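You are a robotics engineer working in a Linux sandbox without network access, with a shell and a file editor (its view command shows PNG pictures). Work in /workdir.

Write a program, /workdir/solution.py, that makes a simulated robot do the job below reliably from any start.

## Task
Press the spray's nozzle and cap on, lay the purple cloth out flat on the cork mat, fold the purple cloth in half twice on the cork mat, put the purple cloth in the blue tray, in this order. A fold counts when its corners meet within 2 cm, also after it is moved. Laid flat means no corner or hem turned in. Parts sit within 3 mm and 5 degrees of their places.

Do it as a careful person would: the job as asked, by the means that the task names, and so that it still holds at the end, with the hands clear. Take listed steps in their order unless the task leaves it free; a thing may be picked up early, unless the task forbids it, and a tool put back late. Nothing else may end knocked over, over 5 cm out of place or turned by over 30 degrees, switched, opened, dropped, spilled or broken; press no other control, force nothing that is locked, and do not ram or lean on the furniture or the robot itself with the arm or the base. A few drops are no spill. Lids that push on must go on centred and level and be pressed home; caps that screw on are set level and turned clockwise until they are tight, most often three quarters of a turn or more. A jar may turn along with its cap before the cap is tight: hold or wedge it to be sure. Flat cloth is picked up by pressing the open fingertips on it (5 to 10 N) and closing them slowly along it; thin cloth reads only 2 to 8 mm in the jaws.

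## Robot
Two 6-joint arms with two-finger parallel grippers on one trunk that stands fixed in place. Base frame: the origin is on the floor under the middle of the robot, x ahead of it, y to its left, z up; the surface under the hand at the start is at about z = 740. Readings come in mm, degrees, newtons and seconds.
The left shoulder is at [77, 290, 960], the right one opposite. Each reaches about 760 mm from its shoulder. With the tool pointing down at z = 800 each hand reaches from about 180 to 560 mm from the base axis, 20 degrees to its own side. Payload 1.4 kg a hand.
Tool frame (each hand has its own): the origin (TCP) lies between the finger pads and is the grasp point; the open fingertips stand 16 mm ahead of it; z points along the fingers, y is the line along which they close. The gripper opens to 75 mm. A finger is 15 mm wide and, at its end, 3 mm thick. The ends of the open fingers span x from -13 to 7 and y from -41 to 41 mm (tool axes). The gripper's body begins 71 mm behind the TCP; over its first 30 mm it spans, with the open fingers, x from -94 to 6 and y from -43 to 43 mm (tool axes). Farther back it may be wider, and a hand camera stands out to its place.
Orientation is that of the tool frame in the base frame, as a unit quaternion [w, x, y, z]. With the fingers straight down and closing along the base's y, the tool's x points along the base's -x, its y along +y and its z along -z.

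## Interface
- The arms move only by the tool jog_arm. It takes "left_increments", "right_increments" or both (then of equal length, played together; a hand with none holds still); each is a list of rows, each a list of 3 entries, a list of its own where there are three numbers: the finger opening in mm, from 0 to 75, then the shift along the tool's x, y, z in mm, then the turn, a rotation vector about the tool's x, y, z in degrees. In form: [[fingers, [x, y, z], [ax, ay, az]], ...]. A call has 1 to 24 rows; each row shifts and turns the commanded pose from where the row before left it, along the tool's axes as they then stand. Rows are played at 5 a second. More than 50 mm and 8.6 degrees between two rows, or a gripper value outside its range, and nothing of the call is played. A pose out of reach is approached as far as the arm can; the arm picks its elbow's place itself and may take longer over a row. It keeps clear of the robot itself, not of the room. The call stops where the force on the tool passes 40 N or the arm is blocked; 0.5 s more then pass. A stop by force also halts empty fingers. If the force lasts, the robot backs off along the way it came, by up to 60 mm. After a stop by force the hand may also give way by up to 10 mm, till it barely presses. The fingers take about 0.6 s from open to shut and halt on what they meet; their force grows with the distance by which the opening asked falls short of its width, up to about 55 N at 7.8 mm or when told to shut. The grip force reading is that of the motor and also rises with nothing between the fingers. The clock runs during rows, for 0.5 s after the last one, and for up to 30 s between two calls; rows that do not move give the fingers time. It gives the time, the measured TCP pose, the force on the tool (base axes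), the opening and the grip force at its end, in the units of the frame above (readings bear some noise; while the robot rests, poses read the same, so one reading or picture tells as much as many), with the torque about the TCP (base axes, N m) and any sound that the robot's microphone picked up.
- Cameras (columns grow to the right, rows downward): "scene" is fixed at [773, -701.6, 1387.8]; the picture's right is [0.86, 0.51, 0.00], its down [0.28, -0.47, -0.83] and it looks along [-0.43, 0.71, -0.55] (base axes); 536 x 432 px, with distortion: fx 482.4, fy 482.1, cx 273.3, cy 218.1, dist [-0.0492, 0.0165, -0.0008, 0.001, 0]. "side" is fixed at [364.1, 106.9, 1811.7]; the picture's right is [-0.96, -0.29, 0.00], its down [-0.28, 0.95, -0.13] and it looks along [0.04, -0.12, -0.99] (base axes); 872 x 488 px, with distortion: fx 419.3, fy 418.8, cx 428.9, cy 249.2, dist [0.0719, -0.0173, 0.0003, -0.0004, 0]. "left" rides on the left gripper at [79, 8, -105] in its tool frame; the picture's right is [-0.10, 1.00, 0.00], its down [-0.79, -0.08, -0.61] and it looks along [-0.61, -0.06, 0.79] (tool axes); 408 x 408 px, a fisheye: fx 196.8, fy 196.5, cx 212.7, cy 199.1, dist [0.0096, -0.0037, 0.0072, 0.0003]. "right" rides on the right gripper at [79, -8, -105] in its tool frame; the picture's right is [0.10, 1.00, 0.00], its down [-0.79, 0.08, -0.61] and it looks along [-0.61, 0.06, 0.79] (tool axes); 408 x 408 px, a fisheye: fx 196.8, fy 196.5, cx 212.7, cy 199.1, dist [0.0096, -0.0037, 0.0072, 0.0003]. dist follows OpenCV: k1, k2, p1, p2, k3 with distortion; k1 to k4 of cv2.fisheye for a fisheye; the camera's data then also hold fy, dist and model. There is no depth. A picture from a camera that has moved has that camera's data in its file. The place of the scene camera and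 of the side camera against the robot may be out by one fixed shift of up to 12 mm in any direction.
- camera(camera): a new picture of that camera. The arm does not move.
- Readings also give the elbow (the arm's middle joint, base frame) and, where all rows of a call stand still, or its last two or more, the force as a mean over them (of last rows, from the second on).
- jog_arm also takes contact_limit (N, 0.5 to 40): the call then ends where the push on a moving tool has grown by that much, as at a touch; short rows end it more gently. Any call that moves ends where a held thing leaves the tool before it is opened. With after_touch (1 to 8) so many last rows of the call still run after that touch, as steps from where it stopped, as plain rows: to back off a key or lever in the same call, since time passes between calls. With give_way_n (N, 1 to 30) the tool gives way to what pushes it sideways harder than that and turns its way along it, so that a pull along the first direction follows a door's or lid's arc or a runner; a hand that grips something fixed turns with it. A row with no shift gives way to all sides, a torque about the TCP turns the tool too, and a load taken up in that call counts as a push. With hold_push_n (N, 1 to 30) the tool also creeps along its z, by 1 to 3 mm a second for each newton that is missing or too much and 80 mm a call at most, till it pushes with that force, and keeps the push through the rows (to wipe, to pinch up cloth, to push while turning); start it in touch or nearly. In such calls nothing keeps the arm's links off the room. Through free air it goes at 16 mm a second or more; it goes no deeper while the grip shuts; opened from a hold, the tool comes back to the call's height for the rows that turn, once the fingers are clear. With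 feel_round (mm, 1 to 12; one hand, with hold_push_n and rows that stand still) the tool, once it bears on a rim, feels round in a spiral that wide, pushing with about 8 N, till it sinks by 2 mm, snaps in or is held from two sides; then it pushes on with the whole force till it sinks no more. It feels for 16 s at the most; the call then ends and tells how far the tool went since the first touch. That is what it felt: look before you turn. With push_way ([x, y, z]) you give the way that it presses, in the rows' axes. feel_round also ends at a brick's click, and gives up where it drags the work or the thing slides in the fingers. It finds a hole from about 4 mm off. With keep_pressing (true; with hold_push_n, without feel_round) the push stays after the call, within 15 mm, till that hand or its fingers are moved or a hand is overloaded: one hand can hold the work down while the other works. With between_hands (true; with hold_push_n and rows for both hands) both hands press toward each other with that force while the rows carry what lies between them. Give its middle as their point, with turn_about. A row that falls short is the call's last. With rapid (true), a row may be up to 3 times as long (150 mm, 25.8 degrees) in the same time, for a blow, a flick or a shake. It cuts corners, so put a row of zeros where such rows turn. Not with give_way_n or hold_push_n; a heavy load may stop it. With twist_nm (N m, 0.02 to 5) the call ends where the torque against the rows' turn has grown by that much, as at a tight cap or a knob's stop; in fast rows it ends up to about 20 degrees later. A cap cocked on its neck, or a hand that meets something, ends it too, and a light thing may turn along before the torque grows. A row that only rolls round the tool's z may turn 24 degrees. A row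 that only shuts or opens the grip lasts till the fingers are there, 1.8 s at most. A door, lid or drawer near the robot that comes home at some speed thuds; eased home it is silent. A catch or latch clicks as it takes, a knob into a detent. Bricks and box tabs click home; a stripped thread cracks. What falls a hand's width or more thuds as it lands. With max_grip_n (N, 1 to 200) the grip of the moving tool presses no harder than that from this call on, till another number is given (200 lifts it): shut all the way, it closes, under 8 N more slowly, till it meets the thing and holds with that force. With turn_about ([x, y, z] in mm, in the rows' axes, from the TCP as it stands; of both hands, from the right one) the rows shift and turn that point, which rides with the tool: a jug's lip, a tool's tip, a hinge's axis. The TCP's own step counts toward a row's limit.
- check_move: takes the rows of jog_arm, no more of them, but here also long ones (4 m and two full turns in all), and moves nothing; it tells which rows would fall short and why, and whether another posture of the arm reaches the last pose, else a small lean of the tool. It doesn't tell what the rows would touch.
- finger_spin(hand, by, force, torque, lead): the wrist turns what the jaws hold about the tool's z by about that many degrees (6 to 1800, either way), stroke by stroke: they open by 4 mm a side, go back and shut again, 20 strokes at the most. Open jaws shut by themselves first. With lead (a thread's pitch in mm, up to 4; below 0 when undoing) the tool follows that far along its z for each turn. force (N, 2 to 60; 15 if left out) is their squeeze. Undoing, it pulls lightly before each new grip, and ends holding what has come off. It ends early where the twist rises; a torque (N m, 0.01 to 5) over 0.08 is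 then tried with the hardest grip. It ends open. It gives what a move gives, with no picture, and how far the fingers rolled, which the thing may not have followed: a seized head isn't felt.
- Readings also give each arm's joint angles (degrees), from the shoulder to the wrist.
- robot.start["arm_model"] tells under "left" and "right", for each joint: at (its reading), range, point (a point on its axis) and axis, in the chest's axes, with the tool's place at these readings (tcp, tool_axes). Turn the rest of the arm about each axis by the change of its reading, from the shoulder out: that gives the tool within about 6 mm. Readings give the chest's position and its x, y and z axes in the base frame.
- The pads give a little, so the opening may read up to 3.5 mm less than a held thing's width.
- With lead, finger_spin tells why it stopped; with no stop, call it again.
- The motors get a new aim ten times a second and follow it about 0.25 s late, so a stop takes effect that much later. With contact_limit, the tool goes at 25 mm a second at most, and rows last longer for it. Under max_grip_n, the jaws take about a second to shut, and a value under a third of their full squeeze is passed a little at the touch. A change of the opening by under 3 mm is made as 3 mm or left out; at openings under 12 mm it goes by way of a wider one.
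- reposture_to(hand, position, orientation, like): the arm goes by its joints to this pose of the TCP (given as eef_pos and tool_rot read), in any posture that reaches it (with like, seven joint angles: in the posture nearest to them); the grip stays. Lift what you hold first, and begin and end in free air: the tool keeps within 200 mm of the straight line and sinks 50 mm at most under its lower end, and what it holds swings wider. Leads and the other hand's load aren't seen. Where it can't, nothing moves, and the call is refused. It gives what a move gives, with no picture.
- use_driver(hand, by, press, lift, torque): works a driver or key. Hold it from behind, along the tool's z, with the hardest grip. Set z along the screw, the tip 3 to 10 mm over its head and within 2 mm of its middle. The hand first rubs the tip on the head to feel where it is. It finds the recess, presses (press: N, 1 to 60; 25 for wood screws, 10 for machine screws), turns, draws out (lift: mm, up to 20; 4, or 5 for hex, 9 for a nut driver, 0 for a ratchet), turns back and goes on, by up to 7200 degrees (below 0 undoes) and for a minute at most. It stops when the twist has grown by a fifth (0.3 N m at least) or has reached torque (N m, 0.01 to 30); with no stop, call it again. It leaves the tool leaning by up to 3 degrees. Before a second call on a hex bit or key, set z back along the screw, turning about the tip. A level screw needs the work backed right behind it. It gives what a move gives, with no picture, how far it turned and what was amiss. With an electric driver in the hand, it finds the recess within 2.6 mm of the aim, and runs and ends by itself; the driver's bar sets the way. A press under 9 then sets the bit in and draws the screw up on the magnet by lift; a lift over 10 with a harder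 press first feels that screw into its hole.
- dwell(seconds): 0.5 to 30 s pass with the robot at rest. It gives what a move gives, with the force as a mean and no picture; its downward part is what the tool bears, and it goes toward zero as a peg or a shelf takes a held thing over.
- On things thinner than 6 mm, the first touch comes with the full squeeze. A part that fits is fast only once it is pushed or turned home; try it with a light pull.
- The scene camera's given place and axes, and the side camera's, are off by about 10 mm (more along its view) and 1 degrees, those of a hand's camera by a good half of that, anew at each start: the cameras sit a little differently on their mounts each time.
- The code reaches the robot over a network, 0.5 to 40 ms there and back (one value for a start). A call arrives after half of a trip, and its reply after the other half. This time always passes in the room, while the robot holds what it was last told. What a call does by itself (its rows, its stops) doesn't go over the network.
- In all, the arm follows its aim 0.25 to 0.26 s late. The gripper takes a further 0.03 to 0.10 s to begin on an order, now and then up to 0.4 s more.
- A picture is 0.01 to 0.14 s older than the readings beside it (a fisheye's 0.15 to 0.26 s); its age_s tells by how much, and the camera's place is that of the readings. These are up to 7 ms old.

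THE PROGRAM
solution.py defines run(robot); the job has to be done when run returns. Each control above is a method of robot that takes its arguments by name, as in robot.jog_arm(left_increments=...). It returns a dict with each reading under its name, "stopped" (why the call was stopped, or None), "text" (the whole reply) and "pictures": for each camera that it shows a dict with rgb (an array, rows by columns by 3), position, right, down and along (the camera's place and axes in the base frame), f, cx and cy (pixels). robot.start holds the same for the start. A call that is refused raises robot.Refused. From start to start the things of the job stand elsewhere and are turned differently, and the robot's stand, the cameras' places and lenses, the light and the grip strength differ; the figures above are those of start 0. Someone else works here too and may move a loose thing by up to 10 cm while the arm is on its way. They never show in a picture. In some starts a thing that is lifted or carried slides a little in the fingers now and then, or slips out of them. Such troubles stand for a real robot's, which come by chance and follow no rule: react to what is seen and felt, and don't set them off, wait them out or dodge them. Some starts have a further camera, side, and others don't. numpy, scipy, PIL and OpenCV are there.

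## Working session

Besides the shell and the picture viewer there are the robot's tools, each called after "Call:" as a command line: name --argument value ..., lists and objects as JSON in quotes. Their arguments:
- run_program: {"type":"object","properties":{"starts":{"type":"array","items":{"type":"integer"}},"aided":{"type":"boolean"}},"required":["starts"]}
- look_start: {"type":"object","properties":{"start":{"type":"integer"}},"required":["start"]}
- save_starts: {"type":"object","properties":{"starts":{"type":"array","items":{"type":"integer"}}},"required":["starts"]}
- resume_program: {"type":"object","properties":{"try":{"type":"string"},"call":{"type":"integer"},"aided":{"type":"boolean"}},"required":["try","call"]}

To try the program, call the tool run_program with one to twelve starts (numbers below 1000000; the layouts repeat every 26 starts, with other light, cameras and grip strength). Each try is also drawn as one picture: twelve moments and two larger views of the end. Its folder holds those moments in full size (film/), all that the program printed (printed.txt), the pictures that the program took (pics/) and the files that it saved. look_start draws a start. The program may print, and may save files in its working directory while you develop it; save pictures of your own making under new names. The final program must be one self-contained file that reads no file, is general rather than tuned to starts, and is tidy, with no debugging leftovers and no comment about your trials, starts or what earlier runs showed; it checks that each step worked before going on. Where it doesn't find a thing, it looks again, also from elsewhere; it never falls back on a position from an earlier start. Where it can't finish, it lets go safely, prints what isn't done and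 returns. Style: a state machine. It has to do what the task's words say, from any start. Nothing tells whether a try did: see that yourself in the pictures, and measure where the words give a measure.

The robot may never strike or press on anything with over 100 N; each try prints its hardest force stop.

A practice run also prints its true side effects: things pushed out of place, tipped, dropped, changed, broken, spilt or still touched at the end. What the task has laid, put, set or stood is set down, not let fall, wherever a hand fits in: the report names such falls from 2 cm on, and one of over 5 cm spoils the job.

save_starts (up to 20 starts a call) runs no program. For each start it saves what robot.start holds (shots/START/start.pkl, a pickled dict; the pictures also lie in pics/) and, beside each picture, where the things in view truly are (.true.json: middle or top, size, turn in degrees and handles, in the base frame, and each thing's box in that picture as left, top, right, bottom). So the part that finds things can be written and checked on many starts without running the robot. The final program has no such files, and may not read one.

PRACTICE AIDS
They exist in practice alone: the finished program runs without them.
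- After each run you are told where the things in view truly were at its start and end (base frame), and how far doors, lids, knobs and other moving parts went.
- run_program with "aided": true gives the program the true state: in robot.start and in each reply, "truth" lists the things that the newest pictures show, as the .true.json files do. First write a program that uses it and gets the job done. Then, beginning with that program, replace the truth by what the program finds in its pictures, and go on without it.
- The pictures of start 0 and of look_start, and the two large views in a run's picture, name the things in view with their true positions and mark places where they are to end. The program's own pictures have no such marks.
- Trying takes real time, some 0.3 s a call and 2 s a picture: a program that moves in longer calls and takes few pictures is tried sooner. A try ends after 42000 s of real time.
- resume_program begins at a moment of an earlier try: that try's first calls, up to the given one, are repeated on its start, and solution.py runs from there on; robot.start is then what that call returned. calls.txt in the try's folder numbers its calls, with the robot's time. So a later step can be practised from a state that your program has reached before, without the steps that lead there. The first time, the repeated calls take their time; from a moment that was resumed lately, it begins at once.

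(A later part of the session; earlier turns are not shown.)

```bash
cd /workdir; wc -l src/*.py; cat /tmp/fl; cat tools/dev.sh
```

```text
   191 src/arm.py
    42 src/arm0.py
   188 src/arm_ctx20.py
   223 src/calib.py
   328 src/cloth.py
   289 src/cloth_ctx15.py
   325 src/cloth_ctx20.py
   130 src/clothsee.py
   100 src/dev.py
    14 src/dev0.py
    87 src/exp_base.py
   136 src/exp_classic.py
    66 src/exp_corner.py
    27 src/exp_damage.py
    43 src/exp_diag.py
    31 src/exp_diag2.py
    11 src/exp_edge.py
    42 src/exp_fold.py
   104 src/exp_fold2.py
   138 src/exp_fold3.py
    31 src/exp_fold4.py
    42 src/exp_job.py
    57 src/exp_lift2.py
     7 src/exp_low.py
    25 src/exp_mirror.py
    47 src/exp_mount.py
   124 src/exp_old2.py
    27 src/exp_prim.py
    43 src/exp_rake.py
    26 src/exp_rel.py
    38 src/exp_scoop.py
     7 src/exp_spray.py
    35 src/exp_sq.py
    65 src/exp_tow.py
    16 src/exp_two.py
    21 src/exp_watch.py
   296 src/fold.py
   176 src/fold_crease.py
   228 src/fold_ctx10.py
   305 src/fold_ctx15.py
   301 src/fold_ctx16.py
   286 src/fold_ctx18.py
   297 src/fold_ctx19.py
   281 src/fold_ctx20.py
   309 src/fold_ctx21.py
   294 src/fold_ctx22.py
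   176 src/fold_old.py
   208 src/fold_slay.py
   242 src/fold_twohand.py
   340 src/job.py
   301 src/job_crease.py
   302 src/job_ctx10.py
   320 src/job_ctx15.py
   327 src/job_ctx16.py
   324 src/job_ctx18.py
   326 src/job_ctx19.py
   327 src/job_ctx20.py
   328 src/job_ctx21.py
   327 src/job_ctx22.py
   302 src/job_old.py
   302 src/job_slay.py
   138 src/kin.py
    26 src/main.py
   183 src/parts.py
   184 src/plan.py
   162 src/plan_ctx20.py
   142 src/slay.py
   262 src/spray.py
   262 src/spray_ctx20.py
    70 src/view.py
 11780 total
NOSPRAY=1;TMAX=2000;NOREC=1;STOP=('check_first','stow_cloth','open_square','open_strip');FORCE='iron_first';TAG='i1';VARIANTS=[dict(dip6=-4.),dict(dip6=0.,wipe=(8.,8.),pin1=(4.,14.))]
#!/bin/bash
# usage: dev.sh "python settings"   (dev build of the state machine)
cd /workdir; (cat src/kin.py src/view.py src/calib.py src/arm.py src/plan.py src/parts.py src/spray.py src/clothsee.py src/cloth.py src/fold.py src/job.py src/main.py src/dev.py src/exp_base.py src/exp_job.py src/exp_fold3.py src/exp_fold4.py $EXTRA; echo "STOP=();CHECK=()"; echo "$1") > solution.py; python3 -m py_compile solution.py
```

```bash
cd /workdir; cat src/fold.py
```

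```text
# ---------------------------------------------------------------- folding and stowing
# For a fold, corners are taken by their edges, led over an arc and laid on the other corners.

class Hold:
    """A corner of the cloth, from which one edge runs along a way and the other to a side.

    To take it, one finger pins the cloth at a depth and an inset while the other rakes the edge that lies across the way toward it.
    The hand's yaw is chosen so that it can afterwards come back by a turn."""

    OUTSIDE = 10.0

    def __init__(self, corner, way, side, depth, inset=14.0, turn=0.0):
        self.corner, self.way, self.side = corner, way, side
        self.depth, self.inset, self.turn = depth, inset, turn

    @classmethod
    def on(cls, quad, way, side, *place):
        """The hold at that corner of a quadrangle whose edges run nearest to a way and a side."""
        axis = np.abs(unit(quad.ways) @ way).argmax() % 2
        line = unit(quad.ways[axis] - quad.ways[axis + 2])
        way = line * np.sign(line @ way)
        side = np.cross(UP, way) * np.sign(np.cross(UP, way) @ side)
        return cls(quad.corners[(quad.corners @ (way + side)).argmin()], way, side, *place)

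    @property
    def pin(self):
        return self.corner + self.way * self.depth + self.side * self.inset

    def grid(self, onward, aside):
        """Points on the mat at distances from the corner; rows run along the way."""
        return at_height(self.corner, MAT_Z + 2.0) + onward[:, None, None] * self.way + aside[None, :, None] * self.side

    def sight(self, views, sideways=True, reach=70.0):
        """Put the corner where views show it, within reach of where it was taken to be."""
        steps = np.arange(-reach, reach + 20.0)
        grid = self.grid(steps, steps)
        cloth, ground = (np.max([view.sample(kind(view.image), grid) for view in views], axis=0) for kind in (purple, bare))
        patches = blobs(ndimage.binary_opening((cloth > 0.5) & (ground < 0.5), iterations=2), 400)
        if not patches:
            raise Failed("the cloth's corner is not to be seen")
        cells = np.argwhere(patches[0])
        tip, edges = cells[cells.sum(1).argmin()], []
        for axis in (0, 1):
            lines = np.arange(tip[1 - axis] + 6, min(tip[1 - axis] + 30, len(steps)))
            edges.append(np.median(patches[0].argmax(axis)[lines]) if len(lines) else tip[axis])
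        onward, aside = (tip + edges) / 2.0 + steps[0] - 0.5
        self.corner = self.corner + onward * self.way + aside * self.side * sideways
        tag(views[-1], 'corner'); log('   corner', ints([onward, aside]), at_corner(self))


def rake_postures(holds):
    """Postures with level jaws that close along the holds' ways."""
    tilts = np.arange(-35.0, 56.0, 2.5)
    options = {arm: np.vstack([tool_axes(np.full_like(tilts, heading(hold.way) + turn), tilts) for turn in (-90.0, 90.0)])
               for arm, hold in holds.items()}
    yaws = {arm: heading(-options[arm][..., 0]) for arm in holds}
    spots = {arm: hold.pin - hold.way * hold.depth * 0.7 for arm, hold in holds.items()}
    costs = {arm: np.tile((tilts - 12.0) ** 2 / 40.0, 2) + 0.2 * np.abs(wrap(yaws[arm] - outward(arm, hold.pin)))
             + 1000.0 * (np.abs(wrap(yaws[arm] - hold.turn + arm.kin.sign * 25.0)) > 105.0)
             + 1000.0 * (arm.rig.tray.beside(spots[arm]) < 28.0) for arm, hold in holds.items()}
    return spots, *best_postures(spots, options, costs, (0.0, 60.0))


def slide(rig, holds, postures, openings, push, clear, dip=0.0, lead=0.0):
    """Press the fingertips down from a clear height, one on each pin, and slide the other, a dip lower, through openings.

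    The hand leads against the finger's friction, and presses less where the jaws are nearly shut."""
    def pose(arm, opening, height, ahead=0.0, share=1.0):
        way = holds[arm].way
        axes = from_rotvec(np.cross(way, UP) * np.degrees(share * dip / max(opening, 16.0))) @ postures[arm]
        return tip_pose(holds[arm].pin + way * (ahead - opening / 2.0) + UP * (height - dip / 2.0), axes)

    def command(arm, goal, force):
        give = arm.kin.deflection(arm.q, arm.LINK_GIVE + arm.MOTOR_GIVE) * -force
        (point, axes), (aim, aim_axes) = hovers[arm], arm.aimed
        return goal[0] + aim - point + give[:3], from_rotvec(give[3:]) @ aim_axes @ axes.T @ goal[1]

    hovers = {arm: pose(arm, openings[0], clear) for arm in holds}
    rig.play({arm: path(arm.aimed, hovers[arm], 15.0) + [None] for arm in holds}, dict.fromkeys(holds, openings[:1]))
    for _ in range(2):
        settle(rig, hovers)
    rows = [(openings[0], height, 0.0, 1.0, 0.0) for height in np.arange(clear - 7.0, 3.0, -7.0)]
    rows += [(openings[0], 2.0, 0.0, 1.0, push * share) for share in (0.0, 0.5, 1.0, 1.0, 1.0)]
    for k, opening in enumerate(openings[1:]):
        share = np.interp(opening, (4.0, 16.0), (0.25, 1.0))
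        rows.append((opening, 2.0, lead * min(k + 1, 3) * share, share, push * share))
    rows += rows[-1:] * 3
    poses, done = {arm: [command(arm, pose(arm, *row[:4]), row[4]) for row in rows] for arm in holds}, 0
    while done < len(rows):
        done += slip_row(rig.play({arm: poses[arm][done:] for arm in holds}, dict.fromkeys(holds, [row[0] for row in rows[done:]]),
                                  exact=True, max_grip_n=200.0)) or len(rows)
    log('   rake' if openings[-1] == SHUT else '   iron', [(arm.side[0], h.depth, yt(postures[arm]), ints(rot(2, -heading(h.way)) @ (tip_of(arm.pose) - h.pin)), arm.width, round(arm.force[2])) for arm, h in holds.items()])


def iron(rig, seen, holds, clear):
    """Pin a crease down at its corners, and stroke the top layer away from there."""
    holds = {arm: Hold(hold.corner, -hold.way, hold.side, -hold.depth, hold.inset) for arm, hold in holds.items()}
    spots, postures, cost = rake_postures(holds)
    if cost > 1000.0:
        raise Failed("the crease is out of reach")
    hover(rig, seen, spots, postures)
    pile('unironed')
    slide(rig, holds, postures, np.linspace(*PAR['wipe'], 8), PAR['push6'], clear, PAR['dip6'], PAR['lead6'])
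    pile('pressed')
    rise(rig, list(holds), UP * 60.0)
    pile('ironed')


def take(rig, seen, holds, layers=1):
    """Look at corners from close by, take them and lift them a little. A hand that gets nothing tries again, farther in."""
    empty = holds
    for views in (seen.views, [], []):
        spots, postures, cost = rake_postures(empty)
        if cost > 1000.0:
            raise Failed("the cloth's corners are out of reach")
        for arm, view in hover(rig, seen, spots, postures).items():
            holds[arm].sight(views + [view], bool(views), 28.0 if views else 45.0)
        openings = np.linspace(max(hold.depth for hold in empty.values()) + Hold.OUTSIDE, SHUT, 10)
        slide(rig, empty, postures, openings, PAR['pushes'][layers - 1], 14.0, (1.3, PAR['dip2'])[layers - 1], PAR['leads'][layers - 1])
        rig.play({arm: path(arm.pose, (arm.point + UP * 14.0 + hold.way * PAR['slack'][layers - 1], arm.axes)) for arm, hold in empty.items()})
        held('taken', holds)
        empty = {arm: hold for arm, hold in holds.items() if arm not in holding(rig)}
        if not empty:
            return
        for arm, hold in empty.items():
            arm.fingers(30.0, 3)
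            hold.depth += 4.0
    raise Failed("the fingers did not get the cloth")


def let_fall(rig, ways, opening, heights, sweep=0.0):
    """Open the jaws forward along ways, level them, and sweep on, so that the rear finger lays the held edges over.

    The heights, over the mat, are that of the sweep and the least for the front finger."""
    plans = {}
    for arm, way in ways.items():
        start, first = tip_of(arm.aimed), arm.aimed[1]
        front = first[:, 1] * np.sign(first[:, 1] @ way)
        lean = -np.degrees(np.arcsin(front[2]))
        rows = [(width, 0.0, 0.0) for width in np.linspace(SHUT, opening, 5)[1:]] + [(opening, share, 0.0) for share in (0.25, 0.5, 0.75, 1.0)]
        rows += [(opening, 1.0, onward) for onward in np.linspace(0.0, sweep, 7)[1:]] * (sweep > 0.0)
        plans[arm] = []
        for width, share, onward in rows:
            turn = leaning(np.eye(3), way, -share * np.clip(lean, 0.0, 33.0))
            reach = turn @ front * width
            rear = max(start[2] + share * (MAT_Z + heights[0] - start[2]) * (sweep > 0.0), MAT_Z + heights[1] - reach[2])
            plans[arm].append(tip_pose(at_height(start, rear) + way * onward + reach / 2.0, turn @ first))
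    rig.play(plans, dict.fromkeys(ways, [row[0] for row in rows]))
    rise(rig, list(ways), UP * 50.0)


def put_back(rig, arm, hold):
    """Lay a corner down where it was taken."""
    rig.play({arm: path(arm.aimed, tip_pose(hold.pin + UP * 10.0, arm.aimed[1]), 12.0)})
    let_fall(rig, {arm: -hold.way}, 24.0, (0.0, 0.0))
    lying('put', {arm: hold})


def take_pair(rig, seen, hold):
    """Take two corners that lie on each other with the right hand. The left hand's camera shows if the lower one stays behind."""
    arm = rig.right
    for _ in range(3):
        take(rig, seen, {arm: hold}, 2)
        rise(rig, [arm], UP * 30.0 + hold.way * PAR['slack'][2])
        glide(rig, {rig.left: (hold.corner + vec(-60.0, 200.0, 190.0), tool_axes(-50.0, 15.0))})
        view, spots = rig.left.glimpse(), hold.grid(np.arange(14.0, 36.0), np.arange(6.0, 26.0))
        cloth, ground = (np.mean(view.sample(kind(view.image), spots) > 0.5) for kind in (purple, bare))
        lying('far', {arm: Hold.on(Quad(seen), -hold.way, hold.side, 0.)}, False); tag(view, 'under'); log('   under', round(float(cloth), 2), round(float(ground), 2)); held('lifted', {arm: hold})
        if arm in holding(rig) and arm.width > PAR['two'] and ground >= cloth:
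            return
        put_back(rig, arm, hold)
        hold.depth += PAR['more2']
    raise Failed("the fingers did not get both layers")


def leaning(axes, way, degrees):
    """A posture leaned so that the hand's body leads along a way."""
    return from_rotvec(np.cross(UP, way) * degrees) @ axes


def lay_on(rig, goals, tips, opening, heights, sweep):
    """Bring the fingertips exactly to points before the goals, and let the held corners fall on these."""
    settle(rig, {arm: tip_pose(tip, arm.aimed[1]) for arm, tip in tips.items()})
    lying('down', goals, False)
    let_fall(rig, {arm: -goal.way for arm, goal in goals.items()}, opening, heights, sweep)
    lying('laid', goals, False)


def fold_away(rig, holds, goals, pull):
    """Draw the cloth nearer by its held near corners, and lay these on the far ones."""
    def go(starts, ends, stages, step=16.0):
        """Stages are shares of the ways from starts to ends, heights and leans."""
        carry(rig, {arm: [starts[arm] + (ends[arm] - starts[arm]) * share + UP * height for share, height, _ in stages] for arm in holds},
              {arm: [leaning(postures[arm], -back, lean) for *_, lean in stages] for arm in holds}, step)

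    def ends():
        return {arm: goal.pin + goal.way * PAR['back1'] - goal.side * PAR['out1'][arm is rig.right] for arm, goal in goals.items()}

    postures = {arm: tool_axes(heading(-arm.axes[:, 0]), 12.0) for arm in holds}
    first = {arm: at_height(tip_of(arm.pose), MAT_Z) for arm in holds}
    back = -sum(hold.way for hold in holds.values()) / 2.0
    level = np.clip(min(point[0] for point in first.values()) - 235.0, 0.0, pull)
    starts, top = {arm: point + back * level for arm, point in first.items()}, max(22.0, np.sqrt((pull - level) * 330.0))
    go(first, starts, [(0.03, 22.0, 0.0), (0.35, 22.0, 0.0), (0.7, 22.0, 0.0), (1.0, 22.0, 0.0), (1.0, top, 0.0)], 14.0)
    for goal in goals.values():
        goal.corner = goal.corner + back * max(pull - 15.0, 0.0)
    held('pulled', holds); lying('far', goals, False)
    go(starts, ends(), [(share, max(height, top * (share < 0.45)), 0.0) for share, height in PAR['arc1'][0]])
    for arm, goal in goals.items():
        goal.sight([arm.glimpse()])
    go(starts, ends(), PAR['down1'], 10.0)
    lay_on(rig, goals, {arm: end + UP * PAR['down1'][-1][1] for arm, end in ends().items()}, *PAR['fall1'])


def fold_across(rig, hold, goal):
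    """Lay the held end of the once folded cloth on its other end.

    The hand swings low and wide about the loose end of the new crease, so that the rest of the flap rolls over after it.
    A stage is the hand's bearing from there, its height, its distance against that at the start, and its turn, lean and added tilt."""
    arm = rig.right
    start, end = at_height(tip_of(arm.pose), MAT_Z), goal.pin + goal.way * PAR['back2'] - goal.side * PAR['out2']
    first, middle = np.degrees(np.arcsin(-arm.axes[2, 0])), (start + end) / 2.0
    leans = np.arange(PAR['lean2'], -11.0, -5.0)
    last = np.array([leaning(tool_axes(heading(hold.way) + 90.0, first - 15.0), hold.way, lean) for lean in leans])
    most = leans[(strain(arm, *tip_pose(end + UP * PAR['arc2'][-1][1], last)) + np.arange(len(leans)) * 10.0).argmin()]
    log('   lean', most)
    points, postures = [], []
    for bearing, height, share, turn, lean, tilt in PAR['arc2']:
        level = np.sqrt(share ** 2 - (max(height - 14.0, 0.0) / norm(start - middle)) ** 2)
        points.append(middle + rot(2, bearing) @ (start - middle) * level + UP * height)
        postures.append(rot(2, turn) @ leaning(tool_axes(heading(hold.way) + 90.0, first + tilt), hold.way, min(lean, most)))
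    carry(rig, {arm: points}, {arm: postures}, 13.0)
    both('arc', arm, hold, goal, postures[-1])
    lay_on(rig, {arm: goal}, {arm: points[-1]}, *PAR['fall2'])


def over_tray(rig, sights):
    """Views by the left hand's camera from places (x, y from the mat's middle) and yaws, one after the other."""
    for x, y, yaw in sights:
        pose = vec(min(rig.mat.centre[0], 500.0) + x, rig.mat.centre[1] + y, 1000.0), tool_axes(yaw, 35.0)
        glide(rig, {rig.left: pose, rig.right: home(rig.right)}, {rig.left: [OPEN]})
        yield rig.left.look()


def find_tray(rig):
    """Place the tray by the left hand's camera and the fixed ones, from as many places as it takes."""
    views = [view for view in map(rig.look, rig.fixed) if view.placed]
    for view in over_tray(rig, [(0.0, 260.0, 15.0), (-60.0, 300.0, 0.0), (20.0, 150.0, 40.0)]):
        views.append(view)
        tray = Tray.find([view], rig.mat) or Tray.find(views, rig.mat)
        if tray is not None:
            return tray
    raise Failed("the tray is not to be seen")


def take_apex(rig, seen, arm):
    """Take the twice folded cloth by the corner where its creases meet. Returns the way that this corner points."""
    corner, inside, outside = Hold.on(Quad(seen), along(0.0), along(-90.0), 0.0), 24.0, 16.0
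    way = -unit(corner.way + corner.side)
    apex = seen.points[(seen.points @ way).argmax()]
    _, postures, cost = rake_postures({arm: Hold(apex, -way, corner.side, inside, 0.0, 70.0)})
    if cost > 1000.0:
        raise Failed("the folded cloth is out of reach")
    tips = {arm: apex - way * (inside - outside) / 2.0}
    hover(rig, seen, tips, postures)
    lower(rig, tips, postures, inside + outside, 26.0, 2)
    stack('before', arm)
    stroke(rig, {arm: -way * ((inside + outside) / 2.0 + PAR['lead3'])}, (inside + outside, SHUT), 8.0)
    check_grip(rig, [arm], inside + outside)
    stack('rake', arm)
    return way


def tow(rig, arm, way):
    """Draw the folded cloth by its apex over the tray's corner, and lay it down inside.

    It trails in line with its diagonal, so that no layer is pulled askew. The hand turns with it."""
    start, stages = tip_of(arm.aimed), []
    for x, y, z in PAR['track']:
        stages.append(at_height(rig.tray.centre, MAT_Z) + rig.tray.axes @ vec(min(x, 746.0 - rig.tray.centre[0]), y, z))
    track = np.array(waypoints([start, start + along(heading(way) - 50.0) * 40.0 + UP * 22.0] + stages, 5.0))
    turns = [heading(way)]
    for step in np.diff(track, axis=0):
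        turns.append(turns[-1] + np.degrees(np.cross(along(turns[-1]), step)[2] / 125.0))
    yaws = np.maximum(np.array(turns) - 90.0, np.interp(rig.tray.local(track)[:, 1], *PAR['yaws']))
    tilts = np.clip((norm((track - arm.kin.base)[:, :2]) - 470.0) / 4.2, 12.0, 52.0)
    wishes = np.array([tool_axes(yaw, tilt) @ rot(2, yaw + 90.0 - turn) for yaw, tilt, turn in zip(yaws, tilts, turns)])
    picks = np.arange(len(track))[::-8][::-1]
    log('   turns', ints(np.array(turns)[picks]), ints(yaws[picks]))
    for part in np.split(picks, np.searchsorted(rig.tray.local(track[picks])[:, 1], PAR['parts'])):
        carry(rig, {arm: track[part]}, {arm: wishes[part]}, 14.0)
        stack('tow', arm, wishes[part[-1]])
    let_fall(rig, {arm: along(90.0)}, *PAR['fall3'])
    stack('free', arm)
```

```bash
cd /workdir; cat src/job.py src/main.py
```

```text
# ---------------------------------------------------------------- the job

class Job:
    """The state machine. Each state does one step, checks it and returns the next state."""

    # Places over the mat's middle (x, y outward, z) and postures (yaw, tilt, lean) from which a hand sees the mat.
    SIGHTS = [(-80, 250, 250, -20, 0, 0), (-20, 150, 200, -60, 15, 0), (40, 130, 185, 20, 25, 10), (-60, 110, 130, -90, -15, 10),
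              (-60, 120, 230, 40, -10, -15), (60, 200, 220, -30, 35, 0), (-110, 170, 185, -30, 10, -20)]
    # Places (x, y from the mat's middle) and postures (yaw, tilt) from which the right hand sees the spray's parts.
    LOOKOUTS = [(-150, -230, -15, 0), (-40, -330, 35, 20), (0, -150, -45, 20), (60, -200, -10, 35), (-100, -100, 0, 10),
                (-100, -380, 60, -5), (-140, -140, -70, -15)]

    def __init__(self, robot):
        self.rig = Rig(robot)
        self.left, self.right = self.rig.arms
        self.loose = [Nozzle, Cap]
        self.bottle = self.part = self.seen = self.hold = self.goal = None
        self.held_last, self.areas = [], []
        self.visits, self.recheck = {}, self.locate_tray

    def count(self, name, most):
        """Count one more go at something, and give up if there have been too many."""
        self.visits[name] = self.visits.get(name, 0) + 1
        if self.visits[name] > most:
            raise GiveUp(f"{name} did not work in {most} goes")
        return self.visits[name]

    def calibrate(self):
        """Find the mat, and fit both arms' models and the fixed cameras to it."""
        rig = self.rig
        self.count("finding the mat", 3)
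        rig.mat = Mat.find([View(rig.picture(name)) for name in rig.fixed])
        if rig.mat is None:
            raise Failed("the mat is not to be seen")
        middle = vec(np.clip(rig.mat.centre[0], 420.0, 470.0), *rig.mat.centre[1:])
        glide(rig, {arm: home(arm) for arm in rig.arms}, {arm: [OPEN] for arm in rig.arms})
        for arm in rig.arms:
            side = arm.kin.sign
            for x, y, z, yaw, tilt, lean in self.SIGHTS:
                pose = middle + vec(x, side * y, z), tool_axes(side * yaw, tilt, side * lean)
                if arm.margin(*pose) > 2.0:
                    glide(rig, {arm: pose})
                    arm.look()
            glide(rig, {arm: home(arm)})
            if len(arm.model.poses) < 4:
                raise Failed(f"the {arm.side} hand's camera does not show the mat")
        return self.find_parts

    def find_parts(self):
        """Look over the bench for the bottle and the loose parts."""
        rig, arm, kind = self.rig, self.right, self.loose[0]
        go = self.count(f"putting the {kind.name} on", 9)
        views = [rig.look("scene")]
        views = views if rig.fixed["scene"] is not None else []
        wanted = [each for each in (Cap, Bottle, Nozzle) if each in self.loose + [Bottle] and not isinstance(arm.held, each)]
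        rig.posts = {}
        for x, y, yaw, tilt in self.LOOKOUTS:
            pose = vec(max(min(rig.mat.centre[0], 500.0) + x, 290.0), rig.mat.centre[1] + y, 985.0), tool_axes(yaw, tilt)
            if strain(arm, *pose) < 1000.0:
                glide(rig, {arm: pose}, None if arm.held else {arm: [OPEN]})
                views.append(arm.look())
            if len(views) > 3:
                found = {}
                for each in wanted:
                    found[each] = each.find(views, rig.mat, [part for part in found.values() if part])
                if all(found.values()):
                    break
        st('found', 'bottle', 'nozzle', 'cap')
        rig.posts = {part.name: part.post for part in found.values() if part}
        if found[Bottle] is None:
            raise Failed("the bottle is not to be seen standing on the bench")
        self.bottle, self.part = found[Bottle], found.get(kind)
        self.bottle.orient(views)
        return self.push_part if arm.held else self.inspect_part if self.part else self.check_part

    def inspect_part(self):
        """See from close by how the part rests."""
        arm, part, views = self.right, self.part, []
        out = outward(arm, part.centre)
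        for turn in (-35.0, 35.0, None, 90.0, -90.0):
            turn = wrap(2.0 * (heading(self.part.axis) - out)) / 2.0 if turn is None else turn
            views.append(peek(arm, part.centre, out + turn))
            if len(views) > 1:
                self.part = type(part).rested(views, self.rig.mat, part.centre, (3.5, 1.5, 0.5, 0.2))
                log('   inspect', self.part.centre, self.part.axis, [round(self.part.agreement(view), 2) for view in views])
                st('seen', part.name)
                if max(self.part.agreement(view) for view in views[-2:]) < 0.6:
                    raise Failed(f"the {part.name} is not where it was seen")
                if self.part.orient(views):
                    self.rig.posts[part.name] = self.part.post
                    return self.take_part if self.part.axis[2] < -0.7 else self.turn_part
        raise Failed(f"the {part.name}'s open end is not to be seen")

    def turn_part(self):
        self.count(f"standing the {self.part.name} up", 8)
        self.part = turn_over(self.right, self.part)
        return self.inspect_part

    def take_part(self):
        """Pick the standing part up with a tilt of the hand that also suits the push."""
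        arm, part = self.right, self.part
        picks = grasp_poses(arm, part, FINE)[1] + 0.1 * np.abs(wrap(FINE_YAWS - outward(arm, part.centre)))
        puts = pressing_costs(arm, self.bottle, part.seat + part.hold, FINE)
        costs = picks + puts.reshape(-1, 72).min(1).repeat(72) + np.abs(FINE_TILTS - 10.0)
        log('   take', yt(FINE[costs.argmin()]), costs.min(), picks[costs.argmin()])
        awkward = costs.min() > puts.min() + 100.0 or FINE_TILTS[costs.argmin()] > max(FINE_TILTS[puts.argmin()], 10.0) + 6.0
        if awkward and norm(part.centre - free_spot(self.rig, part)) > 80.0:
            self.count(f"fetching the {part.name}", 4)
            grasp(arm, part, FINE[(picks + np.abs(FINE_TILTS - 10.0)).argmin()])
            self.part = type(part)(put_aside(arm) + UP * part.height)
            return self.inspect_part
        grasp(arm, part, FINE[costs.argmin()])
        return self.push_part

    def push_part(self):
        if not push_on(self.right, self.bottle):
            put_aside(self.right)
            raise Failed("the part did not go on the bottle")
        let_go(self.right)
        return self.check_part

    def check_part(self):
        """Measure how high the part sits on the bottle."""
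        arm, bottle, kind = self.right, self.bottle, self.loose[0]
        views = [peek(arm, bottle.foot + UP * 80.0, outward(arm, bottle.centre) + turn) for turn in (55.0, -55.0)]
        bottle.fit(views, (3.0, 1.0, 0.3, 0.1))
        self.rig.posts["bottle"] = bottle.post
        seat = bottle.foot + UP * (kind.seat + kind.length / 2)
        part = kind(seat + UP * 8.0, -UP).fit(views, (3.5, 1.0, 0.3, 0.1), [UP])
        proud = part.centre[2] - seat[2]
        log('RESULT', kind.name, part.centre - seat, [round(each.agreement(view), 2) for view in views for each in (part, bottle)])
        st('end', kind.name, 'bottle')
        if max(part.agreement(view) for view in views) < 0.45:
            raise Failed(f"the {kind.name} is not on the bottle")
        if proud > 1.8 and self.count(f"pressing the {kind.name} home", 99) <= 3:
            press_home(arm, bottle, kind)
            return self.check_part
        if proud > 3.0:
            raise GiveUp(f"the {kind.name} sits {proud:.0f} mm too high")
        self.loose.pop(0)
        return self.find_parts if self.loose else self.locate_tray

    def locate_tray(self):
        self.count("finding the tray", 4)
        self.rig.tray = find_tray(self.rig)
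        return self.look_at_cloth

    def shun_bottle(self, margin):
        place, radius, top = self.bottle.post
        self.rig.posts = {"bottle": (place, radius + margin, top + margin / 2.0 - Cap.length),
                          "cap": (place, Cap.radius + margin, top + margin / 2.0)}

    def on_mat(self, points):
        return (np.abs(self.rig.mat.local(points)) < MAT_HALF + 6.0).all()

    def near_holds(self, quad):
        return {arm: Hold.on(quad, along(0.0), along(-90.0 * arm.kin.sign), PAR['depth1']) for arm in self.rig.arms}

    def look_at_cloth(self):
        """Tell from the cloth's outline whether it lies flat on the mat, or else how to open it further."""
        self.count("laying the cloth flat", 70)
        self.recheck = self.look_at_cloth
        self.shun_bottle(22.0)
        seen = self.seen = survey(self.rig)
        quad = Quad(seen)
        show(seen, quad, 'look')
        leeway = min(sum(area > 0.9 for area in self.areas), 3)
        straight = quad.sides.min() > SIDE - 20.0 - leeway and max(quad.gaps.max(), quad.wobble) < 13.5 + leeway / 2.0
        if straight and seen.area > 0.928 - 0.003 * leeway and self.on_mat(quad.corners) and rake_postures(self.near_holds(quad))[2] < 1000.0:
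            self.held_last, self.areas = [], []
            return self.fold_first
        self.areas.append(seen.area)
        stuck = len(self.areas) > 4 and max(self.areas[-4:]) < min(max(self.areas[:-4]) + 0.03, 0.88)
        away = np.abs(self.rig.mat.local(seen.centre)).max() > 170.0
        return self.fetch_cloth if stuck or away else self.spread_cloth

    def fetch_cloth(self):
        """Bring the cloth to the mat with one hand, which also shakes its folds out."""
        self.held_last, self.areas = [], []
        fetch(self.rig, self.seen, sorted(self.seen.corners, key=lambda corner: norm(corner.point - self.rig.mat.centre) + corner.angle))
        return self.look_at_cloth

    def spread_cloth(self):
        """Spread the cloth from two corners. While it stays doubled, pinch farther in, which takes the upper layer alone."""
        doubled = len(self.areas) > 1 and self.areas[-1] < min(self.areas[-2] + 0.05, 0.72)
        draw('spread')
        if doubled:
            return self.spread_from(self.seen.corners, 46.0, 44.0)
        return self.spread_from(self.seen.corners, *((20.0, 36.0) if self.seen.area > 0.66 else (26.0, 44.0)), self.seen.area > PAR['rakefrom'])

    def spread_from(self, corners, depth, opening, by_edges=False):
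        rig = self.rig
        grips = choose_grips(rig, self.seen, corners, self.held_last, depth, by_edges)
        if grips is None:
            return self.fetch_cloth
        unlike, tips, postures, holds = grips
        mark(tips, unlike, holds)
        self.held_last = list(tips.values())
        if holds:
            self.held_last = spread_by_edges(rig, self.seen, holds)
        else:
            self.held_last = spread_by_pinches(rig, self.seen, tips, postures, opening)
        return self.look_at_cloth

    def fold_first(self):
        """Fold the near edge onto the far one, and leave the strip at the near side of the mat."""
        rig, quad = self.rig, Quad(self.seen)
        self.count("folding the cloth", 14)
        before(); draw('fold1')
        self.shun_bottle(8.0)
        holds = self.near_holds(quad)
        take(rig, self.seen, holds)
        goals = {arm: Hold.on(quad, along(180.0), hold.side, hold.depth) for arm, hold in holds.items()}
        fold_away(rig, holds, goals, max(quad.corners[:, 0].max() - strip_edge(rig), 0.0))
        log('   GOALS', [np.r_[g.corner[:2], g.way[:2], g.side[:2]].round(2).tolist() for g in goals.values()])
        return self.iron_first

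    def iron_first(self):
        self.seen = survey(self.rig)
        quad = Quad(self.seen)
        show(self.seen, quad, 'fold1'); draw('iron1')
        iron(self.rig, self.seen, {arm: Hold.on(quad, along(0.0), along(-90.0 * arm.kin.sign), *PAR['pin1']) for arm in self.rig.arms}, 28.0)
        return self.check_first

    def check_first(self):
        """Where one half juts out beyond the other, the outline is wider or longer than half the cloth."""
        self.recheck = self.check_first
        self.seen = survey(self.rig)
        quad = Quad(self.seen)
        show(self.seen, quad, 'fold1')
        short, long = np.sort(quad.sides).reshape(2, 2)
        if not (self.on_mat(quad.corners) and 110.0 < short[0] and short[1] < PAR["short"] and SIDE - 40.0 < long[0] and long[1] < SIDE + PAR['long']):
            return self.start_over("the first fold's corners do not meet", self.open_strip)
        return self.take_end

    def open_strip(self):
        """Spread the once folded cloth from the corners of its upper half."""
        return self.spread_from([corner for corner in self.seen.corners if corner.point[0] > self.seen.centre[0]], 36.0, 44.0)

    def open_square(self):
        """Shake the twice folded cloth out from the loose corner of its top layer."""
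        loose = along(-45.0 if self.on_mat(self.seen.centre) else -110.0)
        fetch(self.rig, self.seen, sorted(self.seen.corners, key=lambda corner: -corner.point @ loose), 42.0)
        return self.look_at_cloth

    def take_end(self):
        """Take the strip's left end by its loose corners."""
        self.count("taking the folded cloth's end", 24)
        draw('fold2')
        self.hold, self.goal = (Hold.on(Quad(self.seen), along(way), along(180.0), depth, PAR['inset2']) for way, depth in ((-90.0, PAR['depth2']), (90.0, 22.0)))
        self.goal.sight(self.seen.views)
        take_pair(self.rig, self.seen, self.hold)
        return self.fold_second

    def fold_second(self):
        """Fold the strip's left end onto its right one."""
        fold_across(self.rig, self.hold, self.goal)
        log('   GOAL2', [np.r_[g.corner[:2], g.way[:2], g.side[:2]].round(2).tolist() for g in (self.hold, self.goal)])
        return self.iron_second

    def iron_second(self):
        self.seen = survey(self.rig)
        quad = Quad(self.seen)
        show(self.seen, quad, 'fold2'); draw('iron2')
        iron(self.rig, self.seen, {self.left: Hold.on(quad, along(-90.0), along(180.0), *PAR['pin2'])}, 42.0)
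        return self.check_second

    def neat(self, quad):
        """Whether an outline is that of four layers with their corners together."""
        return 128.0 < quad.sides.min() and quad.sides.max() < PAR['quarter']

    def check_second(self):
        self.recheck = self.check_second
        self.seen = survey(self.rig)
        quad = Quad(self.seen)
        show(self.seen, quad, 'fold2')
        if not (self.on_mat(quad.corners) and self.neat(quad)):
            return self.start_over("the second fold's corners do not meet", self.open_square)
        return self.stow_cloth

    def stow_cloth(self):
        rig = self.rig
        self.count("putting the cloth in the tray", 10)
        rig.tray = find_tray(rig)
        draw('stow')
        way = take_apex(rig, self.seen, self.left)
        self.recheck = self.look_at_cloth
        tow(rig, self.left, way)
        return self.check_tray

    def check_tray(self):
        """See that the cloth lies inside the tray and is still folded."""
        rig = self.rig
        self.recheck = self.check_tray
        views = list(over_tray(rig, [(30.0, 230.0, 25.0), (20.0, 370.0, -10.0)]))
        seen = outline_in(views, self.seen.plan, Tray.FLOOR + 3.0)
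        if seen is None:
            return self.start_over("the cloth is not in the tray", self.look_at_cloth)
        self.seen = seen
        quad = Quad(seen)
        show(seen, quad, 'tray')
        if np.abs(rig.tray.local(seen.points)).max() > Tray.HALF + 4.0 or not self.neat(quad):
            return self.start_over("the cloth does not lie folded in the tray", self.open_square)
        return self.finish

    def start_over(self, reason, state):
        print(f"{reason}: laying it out again")
        self.held_last, self.areas, self.recheck = [], [], self.look_at_cloth
        return state

    def finish(self):
        glide(self.rig, {arm: home(arm) for arm in self.rig.arms})
        print("The nozzle and the cap are on, and the cloth lies in the tray, folded twice.")

    def recover(self):
        """Get the hands clear after a step that did not work, and start again from what is to be seen."""
        rig = self.rig
        if rig.mat is None:
            return self.calibrate
        if not self.loose:
            self.put_cloth_down()
        for arm in rig.arms:
            if arm.held is None and arm.width < 30.0:
                arm.fingers(arm.width + 20.0, 3)
            if arm.point[2] < 940.0:
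                arm.move(at_height(arm.point, min(arm.point[2] + 100.0, 950.0)), arm.axes, step=15.0)
        return self.find_parts if self.loose else self.recheck

    def put_cloth_down(self):
        """Lay down a cloth that is still held."""
        arms = holding(self.rig)
        if len(arms) == 2:
            self.rig.play({arm: path(arm.aimed, tip_pose(at_height(tip_of(arm.aimed), MAT_Z + 25.0), arm.aimed[1]), 20.0) for arm in arms})
            release(self.rig, arms)
        elif arms:
            other = self.left if arms[0] is self.right else self.right
            glide(self.rig, {other: home(other)}, {other: [OPEN]})
            drape(self.rig, arms[0])

    def stand_down(self, reason):
        """Let go of everything safely and tell what is left undone."""
        try:
            if self.right.held is not None:
                put_aside(self.right)
            self.recover()
        except (Failed, self.rig.robot.Refused) as trouble:
            print(f"The hands could not be got clear: {trouble}")
        undone = [f"the {kind.name} is not on" for kind in self.loose] + ["the cloth does not lie folded twice in the tray"]
        print(f"Not done: {', '.join(undone)} ({reason}).")


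def run(robot):
    job = Job(robot)
    state = job.calibrate
    try:
        while state is not None:
            try:
                state = state()
            except (Failed, robot.Refused) as trouble:
                print(f"{state.__name__}: {trouble}")
                job.count("recovering", 60)
                state = job.recover
    except GiveUp as reason:
        job.stand_down(reason)
```

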